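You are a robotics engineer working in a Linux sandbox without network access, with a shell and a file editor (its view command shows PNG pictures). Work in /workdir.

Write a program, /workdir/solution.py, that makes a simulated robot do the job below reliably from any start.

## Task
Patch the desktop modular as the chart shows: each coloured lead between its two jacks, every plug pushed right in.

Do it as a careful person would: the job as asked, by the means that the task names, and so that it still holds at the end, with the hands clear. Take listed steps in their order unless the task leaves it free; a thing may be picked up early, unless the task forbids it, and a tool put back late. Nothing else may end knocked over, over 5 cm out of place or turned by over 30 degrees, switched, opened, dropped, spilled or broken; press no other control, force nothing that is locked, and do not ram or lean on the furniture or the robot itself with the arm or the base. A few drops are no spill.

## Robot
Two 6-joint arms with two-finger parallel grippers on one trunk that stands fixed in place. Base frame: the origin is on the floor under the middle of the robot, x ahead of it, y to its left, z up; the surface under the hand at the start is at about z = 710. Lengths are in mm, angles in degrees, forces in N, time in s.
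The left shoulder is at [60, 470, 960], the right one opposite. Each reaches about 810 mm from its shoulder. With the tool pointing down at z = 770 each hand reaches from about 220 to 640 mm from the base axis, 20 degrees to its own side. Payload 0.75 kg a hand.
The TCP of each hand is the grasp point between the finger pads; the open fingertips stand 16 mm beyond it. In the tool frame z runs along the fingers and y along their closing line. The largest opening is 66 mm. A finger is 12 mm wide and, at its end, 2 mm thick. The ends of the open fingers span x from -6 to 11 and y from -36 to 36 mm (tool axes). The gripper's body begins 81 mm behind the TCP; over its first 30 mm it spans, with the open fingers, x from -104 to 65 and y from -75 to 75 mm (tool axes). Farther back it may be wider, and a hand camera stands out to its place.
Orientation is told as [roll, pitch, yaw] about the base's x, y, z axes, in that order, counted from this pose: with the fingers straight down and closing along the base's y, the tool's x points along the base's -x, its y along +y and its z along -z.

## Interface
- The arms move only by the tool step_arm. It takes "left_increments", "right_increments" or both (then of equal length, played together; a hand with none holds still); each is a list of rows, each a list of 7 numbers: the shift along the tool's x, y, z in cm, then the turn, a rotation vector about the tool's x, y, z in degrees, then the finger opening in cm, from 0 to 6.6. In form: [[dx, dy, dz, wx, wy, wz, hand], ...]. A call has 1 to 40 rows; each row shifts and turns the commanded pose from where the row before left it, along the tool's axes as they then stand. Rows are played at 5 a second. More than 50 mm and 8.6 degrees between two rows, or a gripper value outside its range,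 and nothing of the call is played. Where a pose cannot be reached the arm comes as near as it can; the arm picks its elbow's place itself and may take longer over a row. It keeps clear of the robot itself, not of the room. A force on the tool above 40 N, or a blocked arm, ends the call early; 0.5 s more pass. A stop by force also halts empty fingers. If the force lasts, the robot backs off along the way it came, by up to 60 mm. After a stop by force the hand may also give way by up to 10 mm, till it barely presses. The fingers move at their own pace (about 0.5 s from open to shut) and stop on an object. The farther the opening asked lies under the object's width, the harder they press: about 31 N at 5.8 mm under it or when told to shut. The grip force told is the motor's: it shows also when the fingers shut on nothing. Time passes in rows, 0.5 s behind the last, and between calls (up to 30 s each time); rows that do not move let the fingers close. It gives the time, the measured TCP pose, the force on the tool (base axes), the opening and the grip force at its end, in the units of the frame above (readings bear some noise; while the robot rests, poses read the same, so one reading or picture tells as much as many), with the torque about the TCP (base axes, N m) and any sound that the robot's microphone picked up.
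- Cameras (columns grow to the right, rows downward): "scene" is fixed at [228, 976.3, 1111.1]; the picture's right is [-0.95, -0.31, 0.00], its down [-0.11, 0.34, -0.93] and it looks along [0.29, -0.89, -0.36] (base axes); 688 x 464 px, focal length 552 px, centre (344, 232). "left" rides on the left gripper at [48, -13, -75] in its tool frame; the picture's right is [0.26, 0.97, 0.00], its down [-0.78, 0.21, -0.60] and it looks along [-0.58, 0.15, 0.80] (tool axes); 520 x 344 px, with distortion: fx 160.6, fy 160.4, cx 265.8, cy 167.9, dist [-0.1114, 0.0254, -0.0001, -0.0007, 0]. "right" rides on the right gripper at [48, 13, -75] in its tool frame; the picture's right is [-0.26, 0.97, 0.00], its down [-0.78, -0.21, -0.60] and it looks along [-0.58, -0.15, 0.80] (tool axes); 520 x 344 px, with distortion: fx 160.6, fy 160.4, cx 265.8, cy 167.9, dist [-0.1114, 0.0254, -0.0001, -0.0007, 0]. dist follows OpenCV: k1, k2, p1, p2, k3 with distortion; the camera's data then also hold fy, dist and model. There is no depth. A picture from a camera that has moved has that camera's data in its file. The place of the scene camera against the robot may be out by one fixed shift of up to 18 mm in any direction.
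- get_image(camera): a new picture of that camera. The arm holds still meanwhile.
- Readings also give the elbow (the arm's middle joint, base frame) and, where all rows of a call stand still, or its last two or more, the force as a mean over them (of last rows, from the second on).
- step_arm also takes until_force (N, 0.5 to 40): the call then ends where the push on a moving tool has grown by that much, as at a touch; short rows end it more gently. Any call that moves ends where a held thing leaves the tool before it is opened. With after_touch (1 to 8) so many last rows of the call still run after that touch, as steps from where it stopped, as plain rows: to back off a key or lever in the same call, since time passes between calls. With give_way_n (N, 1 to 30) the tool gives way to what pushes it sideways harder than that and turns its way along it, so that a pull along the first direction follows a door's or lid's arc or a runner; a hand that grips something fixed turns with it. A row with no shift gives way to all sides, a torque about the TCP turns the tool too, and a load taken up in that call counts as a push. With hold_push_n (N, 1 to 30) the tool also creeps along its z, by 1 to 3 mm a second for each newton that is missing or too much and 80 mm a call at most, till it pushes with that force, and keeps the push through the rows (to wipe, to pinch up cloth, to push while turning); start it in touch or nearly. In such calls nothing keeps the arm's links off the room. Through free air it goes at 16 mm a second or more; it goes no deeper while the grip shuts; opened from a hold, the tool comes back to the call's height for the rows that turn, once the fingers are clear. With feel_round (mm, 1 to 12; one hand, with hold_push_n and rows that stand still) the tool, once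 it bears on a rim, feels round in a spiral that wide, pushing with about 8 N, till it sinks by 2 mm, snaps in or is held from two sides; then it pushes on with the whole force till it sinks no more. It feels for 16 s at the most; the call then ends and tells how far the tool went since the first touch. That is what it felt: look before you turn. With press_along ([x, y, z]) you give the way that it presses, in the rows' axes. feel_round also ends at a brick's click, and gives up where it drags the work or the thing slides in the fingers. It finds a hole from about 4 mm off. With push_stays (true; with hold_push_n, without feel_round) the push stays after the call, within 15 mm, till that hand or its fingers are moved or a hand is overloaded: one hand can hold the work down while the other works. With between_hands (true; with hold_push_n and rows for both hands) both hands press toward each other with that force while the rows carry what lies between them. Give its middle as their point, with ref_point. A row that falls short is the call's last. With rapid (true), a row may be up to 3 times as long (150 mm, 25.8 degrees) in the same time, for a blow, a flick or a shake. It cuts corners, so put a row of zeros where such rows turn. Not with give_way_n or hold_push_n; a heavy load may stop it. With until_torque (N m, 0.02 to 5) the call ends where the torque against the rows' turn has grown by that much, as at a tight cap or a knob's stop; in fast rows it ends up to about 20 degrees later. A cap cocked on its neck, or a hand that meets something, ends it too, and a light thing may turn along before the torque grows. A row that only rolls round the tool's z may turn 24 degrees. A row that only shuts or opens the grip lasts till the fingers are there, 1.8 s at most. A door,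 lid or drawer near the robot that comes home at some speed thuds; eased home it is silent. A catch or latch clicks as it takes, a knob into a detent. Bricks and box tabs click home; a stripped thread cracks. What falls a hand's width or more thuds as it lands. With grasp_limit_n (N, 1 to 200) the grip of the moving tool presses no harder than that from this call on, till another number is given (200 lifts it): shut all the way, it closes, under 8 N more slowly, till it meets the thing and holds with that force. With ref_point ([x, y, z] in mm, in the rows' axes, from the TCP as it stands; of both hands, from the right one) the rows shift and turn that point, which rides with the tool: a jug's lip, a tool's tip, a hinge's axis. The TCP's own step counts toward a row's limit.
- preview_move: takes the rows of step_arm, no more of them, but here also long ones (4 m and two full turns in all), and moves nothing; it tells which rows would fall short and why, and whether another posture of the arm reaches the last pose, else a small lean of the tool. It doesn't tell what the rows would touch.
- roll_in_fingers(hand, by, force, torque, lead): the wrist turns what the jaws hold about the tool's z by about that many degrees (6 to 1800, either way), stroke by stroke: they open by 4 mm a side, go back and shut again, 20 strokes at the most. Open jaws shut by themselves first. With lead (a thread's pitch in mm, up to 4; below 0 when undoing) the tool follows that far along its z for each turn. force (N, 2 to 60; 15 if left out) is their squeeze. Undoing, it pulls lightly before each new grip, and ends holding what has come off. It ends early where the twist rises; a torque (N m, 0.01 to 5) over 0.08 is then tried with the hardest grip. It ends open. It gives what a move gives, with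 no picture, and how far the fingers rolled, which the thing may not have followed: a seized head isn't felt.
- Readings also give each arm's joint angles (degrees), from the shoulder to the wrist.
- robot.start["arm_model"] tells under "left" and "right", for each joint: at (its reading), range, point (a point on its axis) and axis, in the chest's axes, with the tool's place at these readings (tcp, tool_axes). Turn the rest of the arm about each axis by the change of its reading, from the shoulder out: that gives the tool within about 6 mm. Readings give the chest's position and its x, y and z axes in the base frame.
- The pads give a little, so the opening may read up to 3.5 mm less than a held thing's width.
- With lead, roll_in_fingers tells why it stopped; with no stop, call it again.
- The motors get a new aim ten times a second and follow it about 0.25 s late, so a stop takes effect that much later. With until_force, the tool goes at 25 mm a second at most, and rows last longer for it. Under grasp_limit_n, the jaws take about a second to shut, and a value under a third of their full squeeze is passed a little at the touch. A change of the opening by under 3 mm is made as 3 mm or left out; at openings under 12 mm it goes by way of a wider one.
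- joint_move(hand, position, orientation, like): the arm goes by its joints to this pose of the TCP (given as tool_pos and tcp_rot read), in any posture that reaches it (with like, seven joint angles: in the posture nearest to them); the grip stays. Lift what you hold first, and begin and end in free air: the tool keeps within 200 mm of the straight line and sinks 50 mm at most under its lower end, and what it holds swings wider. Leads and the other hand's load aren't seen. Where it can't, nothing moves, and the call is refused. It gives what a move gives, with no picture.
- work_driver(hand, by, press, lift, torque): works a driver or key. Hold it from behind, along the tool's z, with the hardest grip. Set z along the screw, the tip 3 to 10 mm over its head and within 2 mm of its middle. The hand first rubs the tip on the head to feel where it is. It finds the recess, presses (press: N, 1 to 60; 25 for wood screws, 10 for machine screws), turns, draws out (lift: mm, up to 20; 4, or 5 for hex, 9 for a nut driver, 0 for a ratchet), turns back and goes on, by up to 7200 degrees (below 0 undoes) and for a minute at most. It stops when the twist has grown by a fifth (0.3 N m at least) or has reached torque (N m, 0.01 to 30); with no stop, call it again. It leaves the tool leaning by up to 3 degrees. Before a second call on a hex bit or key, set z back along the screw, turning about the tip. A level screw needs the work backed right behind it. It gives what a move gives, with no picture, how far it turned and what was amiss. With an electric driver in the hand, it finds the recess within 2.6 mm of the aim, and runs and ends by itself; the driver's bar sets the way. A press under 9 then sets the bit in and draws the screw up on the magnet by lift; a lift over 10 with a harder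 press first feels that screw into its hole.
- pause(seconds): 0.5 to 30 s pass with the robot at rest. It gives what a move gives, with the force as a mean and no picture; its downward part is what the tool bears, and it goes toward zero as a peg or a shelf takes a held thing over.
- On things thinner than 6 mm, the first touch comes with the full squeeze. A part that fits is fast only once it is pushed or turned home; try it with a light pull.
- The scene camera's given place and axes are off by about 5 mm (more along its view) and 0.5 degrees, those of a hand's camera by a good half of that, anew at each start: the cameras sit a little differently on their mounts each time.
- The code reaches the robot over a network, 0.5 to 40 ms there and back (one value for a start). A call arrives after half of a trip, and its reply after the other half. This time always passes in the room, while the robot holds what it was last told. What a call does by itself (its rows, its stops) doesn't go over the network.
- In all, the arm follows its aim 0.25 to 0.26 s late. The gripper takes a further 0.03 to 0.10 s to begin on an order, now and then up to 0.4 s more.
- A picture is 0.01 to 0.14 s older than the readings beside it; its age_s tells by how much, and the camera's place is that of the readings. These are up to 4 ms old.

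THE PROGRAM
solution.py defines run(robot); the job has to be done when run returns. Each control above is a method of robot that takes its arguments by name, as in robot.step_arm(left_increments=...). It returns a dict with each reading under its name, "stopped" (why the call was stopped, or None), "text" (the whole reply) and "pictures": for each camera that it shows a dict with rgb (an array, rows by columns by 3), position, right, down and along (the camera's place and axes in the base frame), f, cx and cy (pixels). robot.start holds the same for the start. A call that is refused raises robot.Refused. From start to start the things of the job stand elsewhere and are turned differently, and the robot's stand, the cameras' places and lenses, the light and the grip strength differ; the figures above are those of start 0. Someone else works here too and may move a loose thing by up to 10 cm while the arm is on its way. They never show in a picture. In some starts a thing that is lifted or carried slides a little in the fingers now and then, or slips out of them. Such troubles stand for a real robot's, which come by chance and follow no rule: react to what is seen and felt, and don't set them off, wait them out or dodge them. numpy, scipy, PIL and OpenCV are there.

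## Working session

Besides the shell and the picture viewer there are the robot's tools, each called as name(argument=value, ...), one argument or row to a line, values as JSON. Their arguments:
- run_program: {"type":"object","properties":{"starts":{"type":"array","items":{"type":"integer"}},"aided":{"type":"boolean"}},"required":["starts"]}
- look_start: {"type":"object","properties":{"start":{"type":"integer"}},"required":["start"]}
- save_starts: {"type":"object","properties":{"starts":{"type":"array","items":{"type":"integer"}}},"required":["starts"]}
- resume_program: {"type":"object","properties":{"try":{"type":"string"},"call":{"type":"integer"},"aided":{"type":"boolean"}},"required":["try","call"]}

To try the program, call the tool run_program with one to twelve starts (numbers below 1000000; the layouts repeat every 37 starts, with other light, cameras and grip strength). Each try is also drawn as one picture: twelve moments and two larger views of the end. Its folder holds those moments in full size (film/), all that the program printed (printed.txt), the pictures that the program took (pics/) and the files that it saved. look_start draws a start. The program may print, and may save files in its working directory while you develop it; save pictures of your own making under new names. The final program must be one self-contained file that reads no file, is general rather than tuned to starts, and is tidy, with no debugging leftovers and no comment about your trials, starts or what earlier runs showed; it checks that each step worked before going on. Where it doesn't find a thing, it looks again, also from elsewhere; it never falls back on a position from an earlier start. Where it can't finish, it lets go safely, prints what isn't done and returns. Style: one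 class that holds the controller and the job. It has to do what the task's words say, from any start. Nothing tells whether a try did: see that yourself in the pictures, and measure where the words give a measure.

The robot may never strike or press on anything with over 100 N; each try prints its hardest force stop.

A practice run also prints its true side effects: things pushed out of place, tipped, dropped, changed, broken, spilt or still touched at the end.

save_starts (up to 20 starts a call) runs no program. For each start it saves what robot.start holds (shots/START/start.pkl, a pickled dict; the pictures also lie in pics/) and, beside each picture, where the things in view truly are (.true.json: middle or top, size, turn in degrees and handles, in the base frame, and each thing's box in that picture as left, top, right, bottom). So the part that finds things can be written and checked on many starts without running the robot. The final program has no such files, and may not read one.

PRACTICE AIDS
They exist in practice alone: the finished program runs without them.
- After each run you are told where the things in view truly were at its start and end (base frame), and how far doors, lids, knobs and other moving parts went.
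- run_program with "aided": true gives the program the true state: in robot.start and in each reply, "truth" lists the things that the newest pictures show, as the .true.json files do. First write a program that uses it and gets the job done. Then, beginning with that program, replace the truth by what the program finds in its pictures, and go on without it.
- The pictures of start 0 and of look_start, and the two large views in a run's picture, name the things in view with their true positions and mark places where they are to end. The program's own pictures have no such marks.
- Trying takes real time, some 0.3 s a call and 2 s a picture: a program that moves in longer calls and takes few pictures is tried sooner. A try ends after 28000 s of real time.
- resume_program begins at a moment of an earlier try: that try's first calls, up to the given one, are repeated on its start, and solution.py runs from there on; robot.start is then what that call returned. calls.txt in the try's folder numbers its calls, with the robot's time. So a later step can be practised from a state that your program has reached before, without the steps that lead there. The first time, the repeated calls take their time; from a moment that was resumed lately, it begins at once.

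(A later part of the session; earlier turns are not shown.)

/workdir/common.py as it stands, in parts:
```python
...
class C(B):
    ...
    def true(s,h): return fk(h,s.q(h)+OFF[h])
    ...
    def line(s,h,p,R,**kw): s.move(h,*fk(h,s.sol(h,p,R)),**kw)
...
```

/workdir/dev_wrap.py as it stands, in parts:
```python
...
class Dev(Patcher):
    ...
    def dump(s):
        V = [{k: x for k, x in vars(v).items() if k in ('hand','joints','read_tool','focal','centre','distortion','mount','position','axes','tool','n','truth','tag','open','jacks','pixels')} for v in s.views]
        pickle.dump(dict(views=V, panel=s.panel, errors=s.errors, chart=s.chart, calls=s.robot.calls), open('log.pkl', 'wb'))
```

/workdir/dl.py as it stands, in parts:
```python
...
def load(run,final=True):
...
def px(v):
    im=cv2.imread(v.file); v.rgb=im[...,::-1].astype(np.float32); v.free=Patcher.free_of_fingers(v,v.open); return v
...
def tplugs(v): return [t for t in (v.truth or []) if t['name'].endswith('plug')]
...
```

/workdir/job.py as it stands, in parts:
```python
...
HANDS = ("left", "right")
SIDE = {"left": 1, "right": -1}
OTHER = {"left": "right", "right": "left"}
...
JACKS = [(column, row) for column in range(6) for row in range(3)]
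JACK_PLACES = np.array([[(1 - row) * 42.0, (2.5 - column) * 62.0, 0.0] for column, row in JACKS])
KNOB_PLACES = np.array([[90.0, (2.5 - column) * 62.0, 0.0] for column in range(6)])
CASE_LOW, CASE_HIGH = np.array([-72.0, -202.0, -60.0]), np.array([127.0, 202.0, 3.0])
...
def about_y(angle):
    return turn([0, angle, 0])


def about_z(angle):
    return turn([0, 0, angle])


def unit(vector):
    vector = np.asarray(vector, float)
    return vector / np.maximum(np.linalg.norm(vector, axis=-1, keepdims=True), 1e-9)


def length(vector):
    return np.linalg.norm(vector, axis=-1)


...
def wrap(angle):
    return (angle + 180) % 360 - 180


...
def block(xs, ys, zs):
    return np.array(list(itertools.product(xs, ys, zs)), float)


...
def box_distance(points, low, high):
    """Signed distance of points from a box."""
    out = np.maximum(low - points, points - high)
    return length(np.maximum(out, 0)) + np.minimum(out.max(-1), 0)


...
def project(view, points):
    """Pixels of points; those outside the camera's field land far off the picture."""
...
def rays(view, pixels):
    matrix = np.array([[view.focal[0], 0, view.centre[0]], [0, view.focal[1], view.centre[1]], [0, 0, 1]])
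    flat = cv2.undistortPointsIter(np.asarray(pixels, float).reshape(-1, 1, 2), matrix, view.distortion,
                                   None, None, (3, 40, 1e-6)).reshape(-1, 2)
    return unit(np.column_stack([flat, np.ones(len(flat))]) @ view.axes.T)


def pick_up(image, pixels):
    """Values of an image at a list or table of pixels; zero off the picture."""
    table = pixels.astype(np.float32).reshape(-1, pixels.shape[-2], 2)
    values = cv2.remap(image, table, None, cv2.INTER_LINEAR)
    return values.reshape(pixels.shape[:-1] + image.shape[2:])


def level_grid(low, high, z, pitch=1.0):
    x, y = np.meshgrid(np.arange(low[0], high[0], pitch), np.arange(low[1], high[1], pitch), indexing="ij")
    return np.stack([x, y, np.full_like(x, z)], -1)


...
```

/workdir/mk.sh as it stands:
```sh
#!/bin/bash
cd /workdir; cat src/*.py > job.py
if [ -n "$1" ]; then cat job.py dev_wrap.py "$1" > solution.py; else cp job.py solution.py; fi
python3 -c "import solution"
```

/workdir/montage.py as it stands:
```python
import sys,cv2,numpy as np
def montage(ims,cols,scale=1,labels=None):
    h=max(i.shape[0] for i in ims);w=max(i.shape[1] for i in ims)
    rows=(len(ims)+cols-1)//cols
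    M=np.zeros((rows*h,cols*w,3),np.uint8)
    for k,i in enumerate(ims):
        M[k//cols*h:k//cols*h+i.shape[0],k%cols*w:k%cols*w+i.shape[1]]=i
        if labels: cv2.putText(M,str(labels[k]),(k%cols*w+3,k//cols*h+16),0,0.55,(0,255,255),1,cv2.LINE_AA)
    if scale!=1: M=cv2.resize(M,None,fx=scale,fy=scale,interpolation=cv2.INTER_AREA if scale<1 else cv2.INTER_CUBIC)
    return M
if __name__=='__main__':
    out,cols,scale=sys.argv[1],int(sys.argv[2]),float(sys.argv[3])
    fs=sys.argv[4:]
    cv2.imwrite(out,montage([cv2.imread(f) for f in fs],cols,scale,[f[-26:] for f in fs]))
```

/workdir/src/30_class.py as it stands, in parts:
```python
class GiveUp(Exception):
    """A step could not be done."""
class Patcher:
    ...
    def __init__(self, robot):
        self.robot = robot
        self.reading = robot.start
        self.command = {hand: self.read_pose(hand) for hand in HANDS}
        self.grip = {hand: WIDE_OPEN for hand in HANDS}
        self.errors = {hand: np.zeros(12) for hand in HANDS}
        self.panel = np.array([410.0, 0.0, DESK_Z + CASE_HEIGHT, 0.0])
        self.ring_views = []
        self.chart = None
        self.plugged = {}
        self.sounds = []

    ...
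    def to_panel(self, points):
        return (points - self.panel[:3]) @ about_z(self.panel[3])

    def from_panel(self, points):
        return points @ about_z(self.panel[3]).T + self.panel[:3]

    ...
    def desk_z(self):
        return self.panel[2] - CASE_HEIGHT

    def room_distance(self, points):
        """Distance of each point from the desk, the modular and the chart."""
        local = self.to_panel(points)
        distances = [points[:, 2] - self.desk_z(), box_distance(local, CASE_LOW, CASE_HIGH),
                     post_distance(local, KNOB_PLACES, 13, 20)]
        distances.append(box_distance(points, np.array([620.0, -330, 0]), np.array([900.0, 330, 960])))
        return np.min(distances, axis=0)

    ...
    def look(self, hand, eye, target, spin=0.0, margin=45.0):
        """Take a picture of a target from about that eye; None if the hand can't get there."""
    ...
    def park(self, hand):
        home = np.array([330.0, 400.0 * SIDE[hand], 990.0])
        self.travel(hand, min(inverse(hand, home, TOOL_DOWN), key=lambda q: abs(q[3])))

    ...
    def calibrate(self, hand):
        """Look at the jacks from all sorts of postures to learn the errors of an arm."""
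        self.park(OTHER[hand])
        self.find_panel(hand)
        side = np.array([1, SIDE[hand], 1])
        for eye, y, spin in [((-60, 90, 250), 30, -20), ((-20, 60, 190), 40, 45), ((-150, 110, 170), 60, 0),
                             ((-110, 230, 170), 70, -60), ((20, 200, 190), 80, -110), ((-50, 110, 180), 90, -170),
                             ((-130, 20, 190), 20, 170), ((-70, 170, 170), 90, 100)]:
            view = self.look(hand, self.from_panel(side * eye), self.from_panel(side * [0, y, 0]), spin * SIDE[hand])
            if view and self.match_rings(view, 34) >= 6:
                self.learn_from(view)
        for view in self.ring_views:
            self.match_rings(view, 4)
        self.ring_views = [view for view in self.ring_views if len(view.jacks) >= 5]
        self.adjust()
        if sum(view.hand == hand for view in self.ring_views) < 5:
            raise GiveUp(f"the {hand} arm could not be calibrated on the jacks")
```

View /workdir/v/a.png

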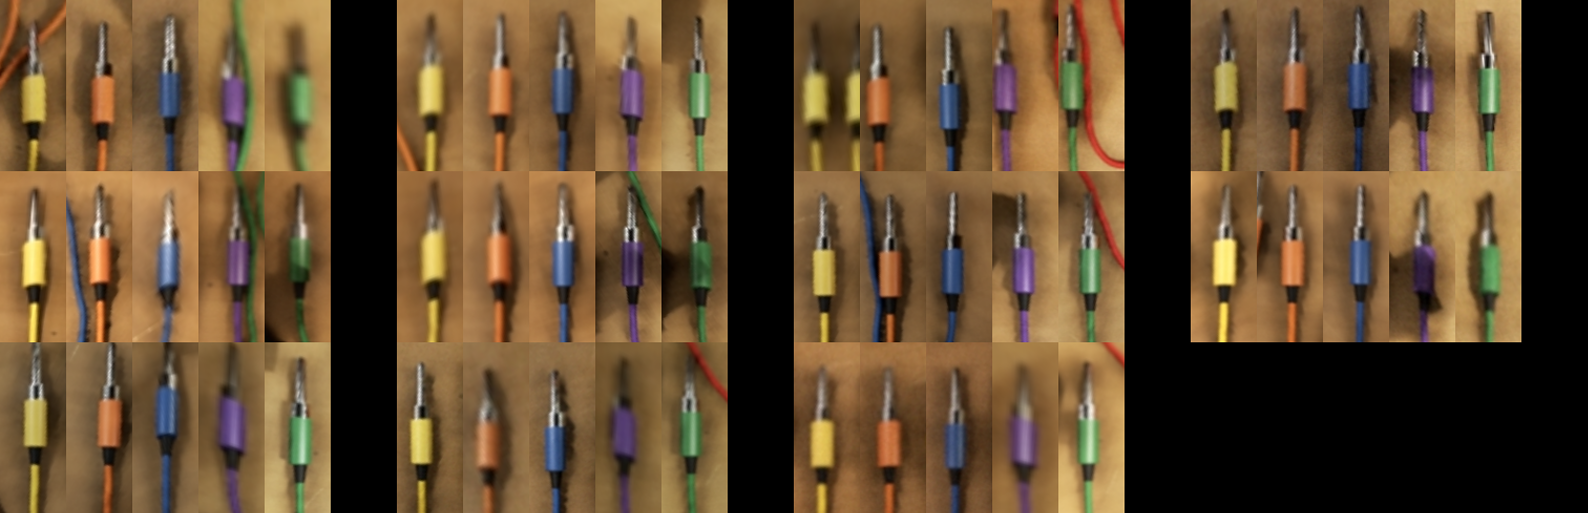

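```bash
cd /workdir && cat > t_col.py <<'E'
from dl import *
def lc(c): c=np.log(np.asarray(c)+10); return np.stack([c[...,0]-c[...,1],c[...,2]-c[...,1]],-1)
S=[];names=set()
for n in (0,1,2,3,4,5,6,7,8,9,23,34):
    b,V=load(f'runs/011_start{n}'); T={}; white={}
    for v in V:
        for t in tplugs(v): T[t['name'],tuple(t['centre'])]=t
    import json
    for f in glob.glob(f'shots/{n}/pics/*.true.json'):
        for t in json.load(open(f))['things']:
            if t['name'].endswith('plug'): T[t['name'],tuple(np.array(t['centre']))]=t
    for h in HANDS:
        v=px([v for v in V if v.tag=='chart' and v.hand==h][0]); c=pick_up(v.rgb,project(v,block(np.arange(690,720,3),np.arange(-120,120,3)+b.panel[1],[770]))); c=c[c.sum(1)>np.median(c.sum(1))]; white[h]=np.median(c,0)
        pan=[]
        for v in V:
            if v.hand==h and v.tag=='cal':
                px(v); p=project(v,b.from_panel(block(np.arange(-50,50,3.),np.arange(-170,170,3.),[0]))); pan.append(pick_up(v.rgb,p)[pick_up(v.free,p)>0.99])
        pan=np.concatenate(pan); l=pan.sum(1); print(n,h[0],'white',white[h].round(),lc(white[h]),'panel',np.median(pan,0).round(),lc(pan[l<np.median(l)*1.3].mean(0)),'text',lc(pan[l>np.percentile(l,93)].mean(0))) if n<6 else 0
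    for v in V:
        if v.tag not in('A','survey','B'): continue
        px(v)
        for t in T.values():
            P=np.array(t['centre'],float); yaw=(t['yaw']+180)%180-90; R=about_z(yaw)
            if length(P-v.position)>380: continue
            sh=block(np.arange(-6,7,1.),np.arange(-8,9,1.),[0]); B=block(np.arange(-25,-2,3.),[-4,0,4],[2]); F=block(np.arange(-25,-2,3.),[-11,11],[0])
            pb=project(v,(sh[:,None]+B)@R.T+P); pf=project(v,(sh[:,None]+F)@R.T+P)
            if min(pick_up(v.free,pb).min(),pick_up(v.free,pf).min())<0.99: continue
            cb=pick_up(v.rgb,pb).mean(1); bg=np.median(pick_up(v.rgb,pf).reshape(-1,3),0); k=length(lc(cb)-lc(bg)).argmax()
            S.append((n,v.hand,t['name'].split()[0],cb[k],bg,white[v.hand]))
pickle.dump(S,open('v/col.pkl','wb'))
col=dict(yellow=(0,200,220),orange=(0,120,255),blue=(255,80,0),purple=(200,0,160),green=(0,160,0),red=(0,0,220)); ims=[]
for mode in range(3):
    im=np.full((480,520,3),255,np.uint8); P=lambda x:(int(200+x[0]*220),int(230-x[1]*200))
    cv2.line(im,P((0,-2)),P((0,2)),(0,0,0)); cv2.line(im,P((-2,0)),P((2,0)),(0,0,0))
    for n,h,k,c,bg,w in S:
        o=[0,lc(w),lc(bg)][mode]; cv2.circle(im,P(lc(c)-o),2,col[k],-1); cv2.circle(im,P(lc(bg)-o),1,(90,90,90),-1)
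    ims.append(im)
cv2.imwrite('v/a.png',montage(ims,3,1,['raw','-white','-desk']))
for k in col: X=np.array([lc(s[3])-lc(s[5]) for s in S if s[2]==k]); print(k,len(X),X.mean(0),X.std(0))
E
python3 t_col.py
```

```text
0 l white [221. 213. 196.] [ 0.03 -0.08] panel [50. 49. 43.] [ 0.02 -0.11] text [ 0.02 -0.05]
0 r white [217. 209. 189.] [ 0.04 -0.1 ] panel [62. 61. 56.] [ 0.02 -0.08] text [ 0.02 -0.05]
1 l white [218. 208. 189.] [ 0.04 -0.09] panel [65. 61. 54.] [ 0.05 -0.11] text [ 0.02 -0.05]
1 r white [212. 203. 186.] [ 0.04 -0.08] panel [74. 71. 65.] [ 0.04 -0.08] text [ 0.02 -0.04]
2 l white [220. 218. 199.] [ 0.01 -0.09] panel [38. 38. 33.] [ 0.01 -0.12] text [-0.01 -0.05]
2 r white [206. 188. 165.] [ 0.09 -0.13] panel [60. 54. 47.] [ 0.09 -0.12] text [ 0.06 -0.08]
3 l white [200. 198. 188.] [ 0.01 -0.05] panel [47. 47. 45.] [ 0.01 -0.02] text [-0.   -0.01]
3 r white [218. 208. 195.] [ 0.04 -0.06] panel [57. 54. 55.] [ 0.04 -0.  ] text [ 0.02 -0.02]
4 l white [217. 205. 181.] [ 0.06 -0.11] panel [53. 49. 42.] [ 0.06 -0.13] text [ 0.03 -0.06]
4 r white [201. 182. 159.] [ 0.09 -0.13] panel [79. 70. 62.] [ 0.1  -0.12] text [ 0.07 -0.07]
5 l white [216. 204. 180.] [ 0.06 -0.12] panel [57. 53. 46.] [ 0.07 -0.11] text [ 0.03 -0.07]
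5 r white [189. 186. 173.] [ 0.02 -0.07] panel [59. 58. 55.] [ 0.03 -0.04] text [ 0.   -0.02]
yellow 119 [ 0.12 -0.63] [0.05 0.11]
orange 129 [ 0.44 -0.42] [0.14 0.16]
blue 137 [-0.22  0.36] [0.1  0.12]
purple 118 [0.29 0.49] [0.04 0.13]
green 108 [-0.35 -0.37] [0.16 0.09]
red 13 [ 0.7  -0.13] [0.13 0.05]
```

View /workdir/v/a.png

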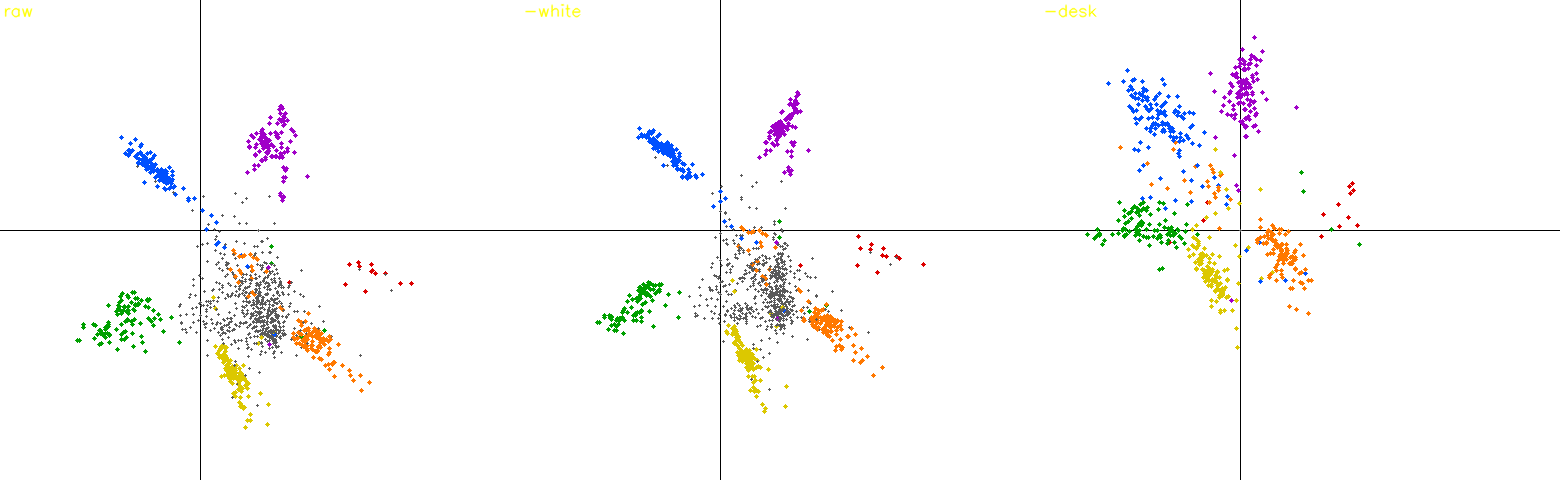

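```bash
cd /workdir && cat > t_chart.py <<'E'
from dl import *
from scipy.optimize import minimize
ims=[]
for n in (0,3,6,7):
    b,V=load(f'runs/011_start{n}'); W=[px(v) for v in V if v.tag=='chart']
    def plane(x,k=2.0,m=0):
        u,w=np.meshgrid(np.arange(-170-m,170+m,k),np.arange(240+m*1.5,20-m,-k)); R=about_z(x[1]); l=np.radians(x[2])
        return np.stack([w*np.sin(l),-u,w*np.cos(l)],-1)@R.T+[x[0],b.panel[1],b.desk_z()]
    def cost(x,sg):
        G=plane(x); I=[];M=[]
        for v in W:
            p=project(v,G); g=np.log(pick_up(v.rgb,p).mean(-1)+20); g=cv2.GaussianBlur(g,(0,0),sg)-cv2.GaussianBlur(g,(0,0),sg*4); I.append(g); M.append(ndimage.minimum_filter(pick_up(v.free,p),9)>0.99)
        c=0
        for i in range(len(W)):
            for j in range(i):
                m=M[i]&M[j]
                if m.sum()>500: c-=np.corrcoef(I[i][m],I[j][m])[0,1]
        return c
    best=min(([x,yw,l] for x in range(600,720,10) for yw in(-5,0,5) for l in(20,30)),key=lambda x:cost(x,3))
    for sg in(3,1): best=minimize(cost,best,args=(sg,),method='Nelder-Mead',options=dict(xatol=.05,fatol=1e-4,initial_simplex=best+np.r_[np.zeros((1,3)),np.diag([5,2,2])])).x
    print(n,b.panel,best,cost(best,1))
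    G=plane(best,0.8,50); I=[];M=[]
    for v in W: p=project(v,G); I.append(pick_up(v.rgb,p)); M.append(pick_up(v.free,p))
    im=(np.sum([i*m[...,None] for i,m in zip(I,M)],0)/(np.sum(M,0)[...,None]+1e-3))[...,::-1].astype(np.uint8).copy()
    for u in range(-200,201,50): cv2.putText(im,f'|{u}',(int((u+220)/.8)-2,12),0,.4,(255,0,255))
    for w in range(0,301,50): cv2.putText(im,f'-{w}',(0,int((315-w)/.8)+4),0,.4,(255,0,255))
    ims.append(im)
cv2.imwrite('v/a.png',montage(ims,2,1.2))
E
python3 t_chart.py
```

```text
0 [392.94  57.68 743.    -2.74] [648.81  -0.3   29.86] -5.420960821487801
3 [461.37  -5.35 744.98   4.03] [652.43  -0.76  29.67] -4.961556973439941
6 [413.44   5.97 742.69  -7.37] [597.47   2.04  29.75] -5.706623285119592
7 [466.54  48.55 743.66  -4.29] [617.45   0.71  30.44] -5.065934456305532
```

View /workdir/v/a.png

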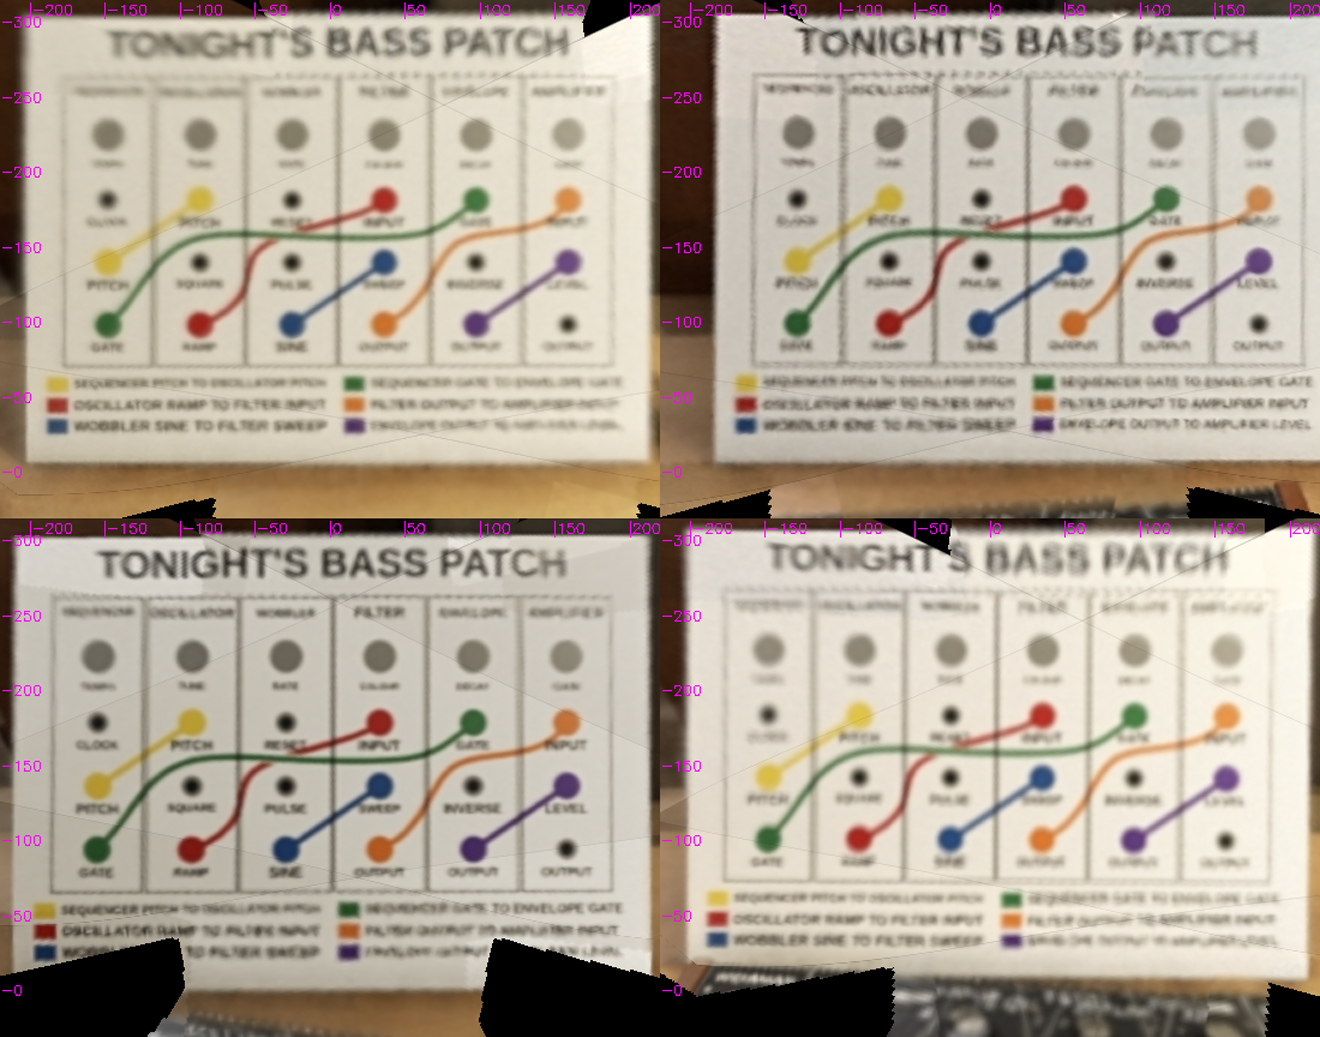

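```bash
cd /workdir && cat > src/20_vision.py <<'E'

# The chart leans back on its stand and draws the panel at full size. In its own frame
# x runs up the sheet from the desk, y to the left and z out of the sheet.
CHART_LEAN = 30.0
CHART_DOTS = np.concatenate([JACK_PLACES, KNOB_PLACES * [0.955, 1, 1]]) * 0.99 + [140, 0, 0]
CHART_LOW, CHART_HIGH = np.array([0.0, -211.0, -200.0]), np.array([304.0, 211.0, 0.0])

# Colours as (log red - log green, log blue - log green) against white.
COLOURS = {"yellow": (0.12, -0.64), "orange": (0.49, -0.45), "red": (0.66, -0.12),
           "purple": (0.27, 0.46), "blue": (-0.24, 0.36), "green": (-0.36, -0.35)}
WOOD = np.array([0.26, -0.38])

# A plug, along its axis from its middle toward its tip.
PLUG_BACK, BARREL_BACK, BARREL_MIDDLE, PLUG_TIP = -41.0, -29.0, -13.5, 40.0
BARREL_RADIUS = 7.0


def tint(rgb):
    logs = np.log(rgb + 10)
    return np.stack([logs[..., 0] - logs[..., 1], logs[..., 2] - logs[..., 1]], -1)


def likeness(tints, wanted, others):
    """From 0 to 1, how much tints are the wanted one rather than any of the others."""
    ramps = [(tints - other) @ (wanted - other) / max(np.sum((wanted - other) ** 2), 0.02) for other in others]
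    return np.clip(np.min(ramps, axis=0), 0, 1).astype(np.float32)


def colour_map(tints, colour, wood=None):
    rivals = [np.array(value) for name, value in COLOURS.items() if name != colour] + [np.zeros(2)]
    return likeness(tints, np.array(COLOURS[colour]), rivals + ([] if wood is None else [wood, 1.4 * wood]))


def plug_template():
    """Sample points on and beside a plug, as (along, across, toward the camera), and their groups."""
    def on(along, radius, across):
        return [(s, x * radius, radius * np.sqrt(1 - x * x)) for s in along for x in across]

    def beside(along, across):
        return [(s, x * side, 0) for s in along for x in across for side in (-1, 1)]

    barrel, shaft = np.linspace(-27.5, 0.5, 8), np.linspace(15, 38, 6)
    groups = [on(barrel, 7, (-0.8, -0.4, 0, 0.4, 0.8)), beside(barrel, (8.5, 11)),
              on((-38, -35, -31.5), 4, (-0.5, 0, 0.5)), on((4, 7, 10), 5, (-0.6, 0, 0.6)), on(shaft, 3.2, (-0.5, 0, 0.5)),
              beside((-38, -34), (7.5,)) + beside(shaft, (5.5, 7.5)) + on((44, 47), 2, (-0.5, 0.5))]
    members = np.repeat(np.eye(len(groups)), [len(group) for group in groups], axis=0)
    return np.concatenate(groups), members / members.sum(0)


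TEMPLATE, TEMPLATE_GROUPS = plug_template()


def plug_evidence(view, centres, axes):
    """For many plug poses: how well the coloured barrel and the bare parts show, and how much is in sight."""
    across = unit(np.cross(axes, centres - view.position))
    frames = np.stack([axes, across, np.cross(axes, across)], 1)
    values = pick_up(view.cues, project(view, centres[:, None] + TEMPLATE @ frames))
    sight = values[..., 2] @ TEMPLATE_GROUPS
    paint, bare = (((values[..., k] * values[..., 2]) @ TEMPLATE_GROUPS / (sight + 0.02)).T for k in (0, 1))
    barrel = paint[0] - 0.8 * paint[1] - 0.45 * (paint[2] + paint[3]) - 0.2 * paint[4]
    ends = 0.3 * bare[2] + 0.25 * bare[3] + 0.45 * bare[4] - 0.6 * bare[5] - 0.2 * bare[0]
    return barrel, ends, sight[:, :2].mean(1)


def plug_score(views, centres, axes):
    total, weight = 0, 0
    for view in views:
        barrel, ends, sight = plug_evidence(view, centres, axes)
        total, weight = total + (barrel + 0.8 * ends) * np.minimum(2 * sight, 1), weight + np.minimum(2 * sight, 1)
    return total / np.maximum(weight, 0.5 * len(views) + 0.3)


def climb(score, start, spread, rounds=7, tries=160):
    """Maximise a score of many parameter sets by sampling ever closer around the best."""
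    draws = np.random.default_rng(0).standard_normal((rounds, tries, len(start)))
    draws[:, 0] = 0
    best, spread = np.array(start, float), np.array(spread, float)
    for draw in draws:
        values = best + draw * spread
        scores = score(values)
        leaders = values[np.argsort(-scores)[:tries // 10]]
        best, spread = leaders[:4].mean(0), 0.35 * spread + 0.65 * leaders.std(0)
    return best, float(score(best[None])[0])


def direction(yaw, pitch):
    yaw, pitch = np.radians(yaw), np.radians(pitch)
    return np.stack([np.cos(yaw) * np.cos(pitch), np.sin(yaw) * np.cos(pitch), np.sin(pitch) + 0 * yaw], -1)

E
python3 - <<'E'
s=open('/workdir/src/30_class.py').read()
s=s.replace("""        distances.append(box_distance(points, np.array([620.0, -330, 0]), np.array([900.0, 330, 960])))
""","""        distances.append(self.chart_distance(points))
""")
s=s.replace('''    def room_distance(''','''    def chart_frame(self, x, y, yaw):
        return np.array([x, y, self.desk_z()]), about_z(yaw) @ about_y(CHART_LEAN - 90)

    def chart_distance(self, points):
        origin, axes = self.chart_frame(*(self.chart or (max(self.panel[0] + 140, 580), self.panel[1], 0)))
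        spare = np.array([0, 0 if self.chart else 60, 0])
        return box_distance((points - origin) @ axes, CHART_LOW - spare, CHART_HIGH + spare)

    def room_distance(''')
s=s.replace("        self.plugged = {}\n","        self.white = {}\n        self.plugged = {}\n")
s=s.replace('''            raise GiveUp(f"the {hand} arm could not be calibrated on the jacks")
''','''            raise GiveUp(f"the {hand} arm could not be calibrated on the jacks")
        self.white[hand] = self.panel_tint([view for view in self.ring_views if view.hand == hand])

    def panel_tint(self, views):
        """The tint that a camera gives to the grey panel."""
        spots = self.from_panel(level_grid((-50, -170), (50, 170), 0, 4).reshape(-1, 3))
        seen = np.concatenate([pick_up(view.rgb, project(view, spots))[pick_up(view.free, project(view, spots)) > 0.99]
                               for view in views])
        return np.median(tint(seen), axis=0)

    def tints(self, view):
        return tint(cv2.GaussianBlur(view.rgb, (0, 0), 0.6)) - self.white[view.hand]

    # ---- The chart

    def locate_chart(self, views):
        """Place of the chart, from its printed dots."""
        maps = []
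        for view in views:
            dark = -np.log(view.rgb.min(-1) + 30)
            maps.append((cv2.GaussianBlur(dark, (0, 0), 1.5) - cv2.GaussianBlur(dark, (0, 0), 6)) * view.free)

        def score(places):
            yaw = np.radians(places[:, 2:])
            sheet = CHART_DOTS @ about_y(CHART_LEAN - 90).T
            dots = np.stack([places[:, :1] + sheet[:, 0] * np.cos(yaw) - sheet[:, 1] * np.sin(yaw),
                             places[:, 1:2] + sheet[:, 0] * np.sin(yaw) + sheet[:, 1] * np.cos(yaw),
                             self.desk_z() + sheet[:, 2] + 0 * yaw], -1)
            return sum(np.minimum(pick_up(dotted, project(view, dots)), 0.4).mean(1) for view, dotted in zip(views, maps))

        places = block(np.arange(120, 400, 5) + self.panel[0], np.arange(-130, 131, 5) + self.panel[1], range(-12, 13, 3))
        return tuple(climb(score, places[score(places).argmax()], (3, 3, 1.5))[0])

    def chart_wiring(self, views, place):
        """The jacks that the chart marks with each colour."""
        origin, axes = self.chart_frame(*place)
        spots = (CHART_DOTS[:len(JACKS), None] + block((-3, 0, 3), (-3, 0, 3), (0,))) @ axes.T + origin
        seen = np.array([pick_up(view.free, project(view, spots)).min(1) > 0.99 for view in views])
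        tints = np.array([pick_up(self.tints(view), project(view, spots)).mean(1) for view in views])
        tints = (tints * seen[..., None]).sum(0) / np.maximum(seen.sum(0), 1)[:, None]
        wiring = {}
        for jack, value in zip(JACKS, tints):
            if length(value) > 0.25:
                wiring.setdefault(max(COLOURS, key=lambda name: unit(COLOURS[name]) @ value), []).append(jack)
        return wiring if seen.any(0).all() and wiring and all(len(pair) == 2 for pair in wiring.values()) else None

    def read_chart(self):
        views = []
        for hand, y, z in [(hand, y, z) for y, z in ((30, 860), (-60, 890), (90, 840)) for hand in HANDS[::-1]]:
            self.park(OTHER[hand])
            y = self.panel[1] + y * SIDE[hand]
            view = self.look(hand, [440, y + 30 * SIDE[hand], 1010], [740, y, z])
            views += [view] if view else []
            if len(views) >= 2:
                place = self.locate_chart(views)
                wiring = self.chart_wiring(views, place)
                if wiring:
                    self.chart = place
                    return wiring
        raise GiveUp("the chart could not be read")

    # ---- Plugs in pictures

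    def support_z(self, points):
        """Height of the desk or the panel under points."""
        on_case = box_distance(self.to_panel(points)[..., :2], CASE_LOW[:2], CASE_HIGH[:2]) < 0
        return np.where(on_case, self.panel[2], self.desk_z())

    def add_cues(self, view, colour):
        """Give a picture its maps of the lead's colour, of bare grey parts on wood, and of what is in sight."""
        tints = self.tints(view)
        wooden = (length(tints - WOOD) < 0.2) & (view.free > 0)
        wood = np.median(tints[wooden], axis=0) if wooden.sum() > 2000 else WOOD
        grey = np.clip(1.2 - 1.4 * length(tints) / length(wood), 0, 1).astype(np.float32)
        grey = cv2.morphologyEx(grey, cv2.MORPH_TOPHAT, cv2.getStructuringElement(cv2.MORPH_ELLIPSE, (21, 21)))
        view.cues = np.dstack([colour_map(tints, colour, wood), grey, view.free])

    def spot_plugs(self, view, colour):
        """Plugs of a colour that seem to lie on the desk or the panel, the clearest first."""
        self.add_cues(view, colour)
        paint = cv2.GaussianBlur(view.cues[..., 0] * view.free, (0, 0), 2)
        peaks = np.argwhere((paint > 0.28) & (paint >= ndimage.maximum_filter(paint, 3) - 0.02))
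        peaks = peaks[np.argsort(-paint[tuple(peaks.T)])][:3000]
        if not len(peaks):
            return []
        sights = rays(view, peaks[:, ::-1])
        sights = sights[sights[:, 2] < -0.35]
        hits = [view.position + sights * ((z + BARREL_RADIUS - view.position[2]) / sights[:, 2:])
                for z in (self.panel[2], self.desk_z())]
        middles = np.where(self.support_z(hits[0])[:, None] > self.desk_z(), *hits)
        seeds = middles[np.sort(np.unique(np.round(middles / 4), axis=0, return_index=True)[1])]
        seeds = seeds[(length(seeds - view.position) < 520) & (self.chart_distance(seeds) > 0)][:400]
        if not len(seeds):
            return []
        yaws = np.arange(0, 360, 12.0)
        axes = np.tile(direction(yaws, 0), (len(seeds), 1))
        scores = plug_score([view], np.repeat(seeds, len(yaws), 0) - BARREL_MIDDLE * axes, axes).reshape(len(seeds), -1)
        plugs, tried = [], []
        for index in np.argsort(-scores.max(1)):
            if scores[index].max() < 0.2 or len(tried) >= 6:
                break
            if all(length(seeds[index] - earlier) > 12 for earlier in tried):
                tried.append(seeds[index])
                plug = self.fit_lying([view], [*seeds[index], yaws[scores[index].argmax()], 0], (3, 3, 0, 6, 0))
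                plugs += [plug] if plug.score > 0.35 else []
        plugs.sort(key=lambda plug: -plug.score)
        return [plug for k, plug in enumerate(plugs) if all(length(plug.middle - p.middle) > 11 for p in plugs[:k])]

    def fit_lying(self, views, start, spread):
        """Fit a loose plug by the middle of its barrel, its yaw and its pitch; lying flat is favoured."""
        def score(values):
            axes = direction(values[:, 3], values[:, 4])
            lift = values[:, 2] - self.support_z(values[:, :3]) - BARREL_RADIUS
            doubt = 0.012 * np.minimum(np.abs(lift), 6) + 0.006 * np.minimum(np.abs(values[:, 4]), 10)
            return plug_score(views, values[:, :3] - BARREL_MIDDLE * axes, axes) - doubt

        values, best = climb(score, start, spread)
        axis = direction(values[3], values[4])
        return SimpleNamespace(middle=values[:3], centre=values[:3] - BARREL_MIDDLE * axis, axis=axis,
                               values=values, score=best)
''')
open('/workdir/src/30_class.py','w').write(s)
E
./mk.sh dev_survey.py; cat > t_det.py <<'E'
from dl import *
import json,time,re
def truths(n,V):
    T={}
    for v in V:
        for t in tplugs(v): T[t['name'],tuple(np.round(np.array(t['centre'])/9))]=t
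    for f in glob.glob(f'shots/{n%37}/pics/*.true.json'):
        for t in json.load(open(f))['things']:
            if t['name'].endswith('plug') and all(length(np.array(t['centre'])-u['centre'])>5 for u in T.values()): T[t['name'],tuple(t['centre'])]=t
    return list(T.values())
def prep(n):
    b,V=load(f'runs/011_start{n}'); b.white={h:b.panel_tint([px(v) for v in V if v.hand==h and v.tag=='cal']) for h in HANDS}
    W=[px([v for v in V if v.tag=='chart' and v.hand==h][0]) for h in HANDS]; b.chart=b.locate_chart(W); return b,V,b.chart_wiring(W,b.chart)
if __name__=='__main__':
  good=[];bad=[];miss=[]
  for n in (0,1,2,3,4,5,6,7,8,9,23,34):
    t0=time.time(); b,V,w=prep(n); T=truths(n,V); print(n,np.array(b.chart)-[0,b.panel[1],0],w if n==0 else w==w0,len(T),'%.1fs'%(time.time()-t0)); w0=w if n==0 else w0
    for v in V:
        if v.tag not in('survey','A'): continue
        px(v)
        for c in (('yellow','orange','blue') if v.hand=='left' else ('purple','green','red')):
            P=b.spot_plugs(v,c); U=[t for t in T if t['name'].startswith(c)]; used=set()
            for p in P:
                d=[length(p.centre-t['centre']) for t in U]; k=np.argmin(d) if d else 0
                if d and d[k]<20: used.add(k); good.append((n,c,p.score,*(p.centre-U[k]['centre'])[:2],wrap(p.values[3]-((U[k]['yaw']+180)%180-90))))
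                elif len(U)==2: bad.append((n,c,round(p.score,2),p.centre.round(),round(p.values[3]),v.file[-13:]))
            for k,t in enumerate(U):
                P0=np.array(t['centre'],float)
                if k not in used and length(P0-v.position)<420 and plug_evidence(v,P0[None],direction(np.array([(t['yaw']+180)%180-90]),0))[2][0]>0.9: miss.append((n,c,t['centre'],v.file[-13:]))
  for c in COLOURS:
    g=np.array([x[2:] for x in good if x[1]==c]); print(c,len(g),'score',np.percentile(g[:,0],[0,5,25,50]),'err sd',g[:,1:].std(0),'max yaw',np.abs(g[:,3]).max())
  print('bad',len(bad)); [print(' ',x) for x in sorted(bad,key=lambda x:-x[2])[:14]]; print('miss',len(miss)); [print(' ',x) for x in miss[:14]]
E
time python3 t_det.py
```

```text
0 [649.39  -3.92  -0.5 ] {'yellow': [(0, 1), (1, 0)], 'green': [(0, 2), (4, 0)], 'red': [(1, 2), (3, 0)], 'blue': [(2, 2), (3, 1)], 'orange': [(3, 2), (5, 0)], 'purple': [(4, 2), (5, 1)]} 11 0.3s
1 [676.62  -7.36  -0.  ] True 12 0.3s
2 [644.64 -29.87  -0.04] True 10 0.3s
3 [650.51 -23.07  -1.63] True 10 0.3s
4 [653.48 -17.77   2.02] True 11 0.3s
5 [685.28  -2.72  -1.05] True 10 0.2s
6 [597.32   1.14   1.35] True 10 0.3s
7 [621.07  -1.26  -0.09] True 10 0.3s
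8 [648.19   9.4   -2.31] False 10 0.3s
9 [642.97  39.23  -0.08] True 10 0.3s
23 [644.85  44.4    0.19] True 10 0.3s
34 [643.08  41.77   3.54] True 10 0.3s
yellow 104 score [0.38 0.49 0.68 0.83] err sd [4.34 4.58 8.  ] max yaw 51.450445402403716
orange 56 score [0.46 0.54 0.69 0.87] err sd [5.45 4.66 6.7 ] max yaw 17.91634782318181
red 17 score [0.61 0.65 0.79 0.93] err sd [2.69 1.47 2.52] max yaw 6.791202878401236
purple 88 score [0.43 0.71 0.91 1.04] err sd [3.21 6.07 1.94] max yaw 5.272610129668749
blue 115 score [0.59 0.83 0.96 1.14] err sd [ 5.78  5.03 23.77] max yaw 173.4365035858806
green 98 score [0.49 0.51 0.75 0.89] err sd [3.19 4.7  5.11] max yaw 16.292333438962487
bad 646
  (2, 'blue', 1.06, array([524., 441., 715.]), 189, '/062_left.png')
  (5, 'green', 1.04, array([ 706., -337.,  717.]), 191, '169_right.png')
  (34, 'blue', 1.03, array([599., 463., 716.]), 168, '/055_left.png')
  (34, 'blue', 1.03, array([600., 463., 716.]), 168, '/067_left.png')
  (5, 'blue', 1.01, array([526., 436., 717.]), 156, '/074_left.png')
  (6, 'blue', 0.99, array([569., 425., 716.]), 214, '/047_left.png')
  (23, 'purple', 0.96, array([ 611., -310.,  716.]), 177, '133_right.png')
  (3, 'blue', 0.95, array([560., 447., 718.]), 172, '/062_left.png')
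  (5, 'green', 0.95, array([ 708., -376.,  717.]), 190, '169_right.png')
  (7, 'purple', 0.94, array([ 542., -234.,  717.]), 192, '152_right.png')
  (0, 'blue', 0.93, array([584., 523., 716.]), 152, '/058_left.png')
  (1, 'purple', 0.91, array([ 575., -275.,  716.]), 179, '138_right.png')
  (34, 'blue', 0.91, array([594., 419., 716.]), 180, '/059_left.png')
  (2, 'blue', 0.9, array([523., 445., 715.]), 181, '/057_left.png')
miss 93
  (0, 'orange', [674.0, 366.0, 717.0], '/047_left.png')
  (0, 'orange', [692.0, 330.0, 717.0], '/047_left.png')
  (0, 'yellow', [580.0, 308.0, 717.0], '/058_left.png')
  (0, 'orange', [692.0, 330.0, 717.0], '/058_left.png')
  (0, 'orange', [674.0, 366.0, 717.0], '/078_left.png')
  (1, 'orange', [656.0, 364.0, 717.0], '/051_left.png')
  (1, 'orange', [646.0, 323.0, 717.0], '/051_left.png')
  (1, 'orange', [646.0, 323.0, 717.0], '/062_left.png')
  (1, 'blue', [565.0, 481.0, 717.0], '/062_left.png')
  (1, 'blue', [558.0, 442.0, 717.0], '/062_left.png')
  (1, 'orange', [646.0, 323.0, 717.0], '/076_left.png')
  (1, 'yellow', [618.0, 273.0, 717.0], '/081_left.png')
  (1, 'orange', [646.0, 323.0, 717.0], '/081_left.png')
  (1, 'purple', [601.0, -274.0, 717.0], '136_right.png')
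real	0m46.445s
user	1m15.580s
sys	0m2.157s
```

```bash
cd /workdir && cat > t_cue.py <<'E'
from t_det import *
ims=[]
for n,f,c in eval(sys.argv[1]):
    b,V,w=prep(n); v=px([v for v in V if f in v.file][0]); b.add_cues(v,c); T=[t for t in truths(n,V) if t['name'].startswith(c)]
    u=project(v,np.mean([t['centre'] for t in T],0)).astype(int); x0=np.clip(u[0]-65,0,390); y0=np.clip(u[1]-45,0,250); S=np.s_[y0:y0+90,x0:x0+130]
    ims+=[v.rgb[S][...,::-1].astype(np.uint8),(np.dstack([v.cues[...,1],v.cues[...,1],v.cues[...,0]])[S]*255).astype(np.uint8)]
cv2.imwrite('v/a.png',montage(ims,6,2.1))
E
python3 t_cue.py "[(2,'062_left','blue'),(5,'169_right','green'),(34,'055_left','blue'),(23,'133_right','purple'),(0,'047_left','orange'),(0,'058_left','yellow'),(1,'062_left','orange'),(1,'081_left','yellow'),(1,'076_left','orange')]"
```

```text
(no output)
```

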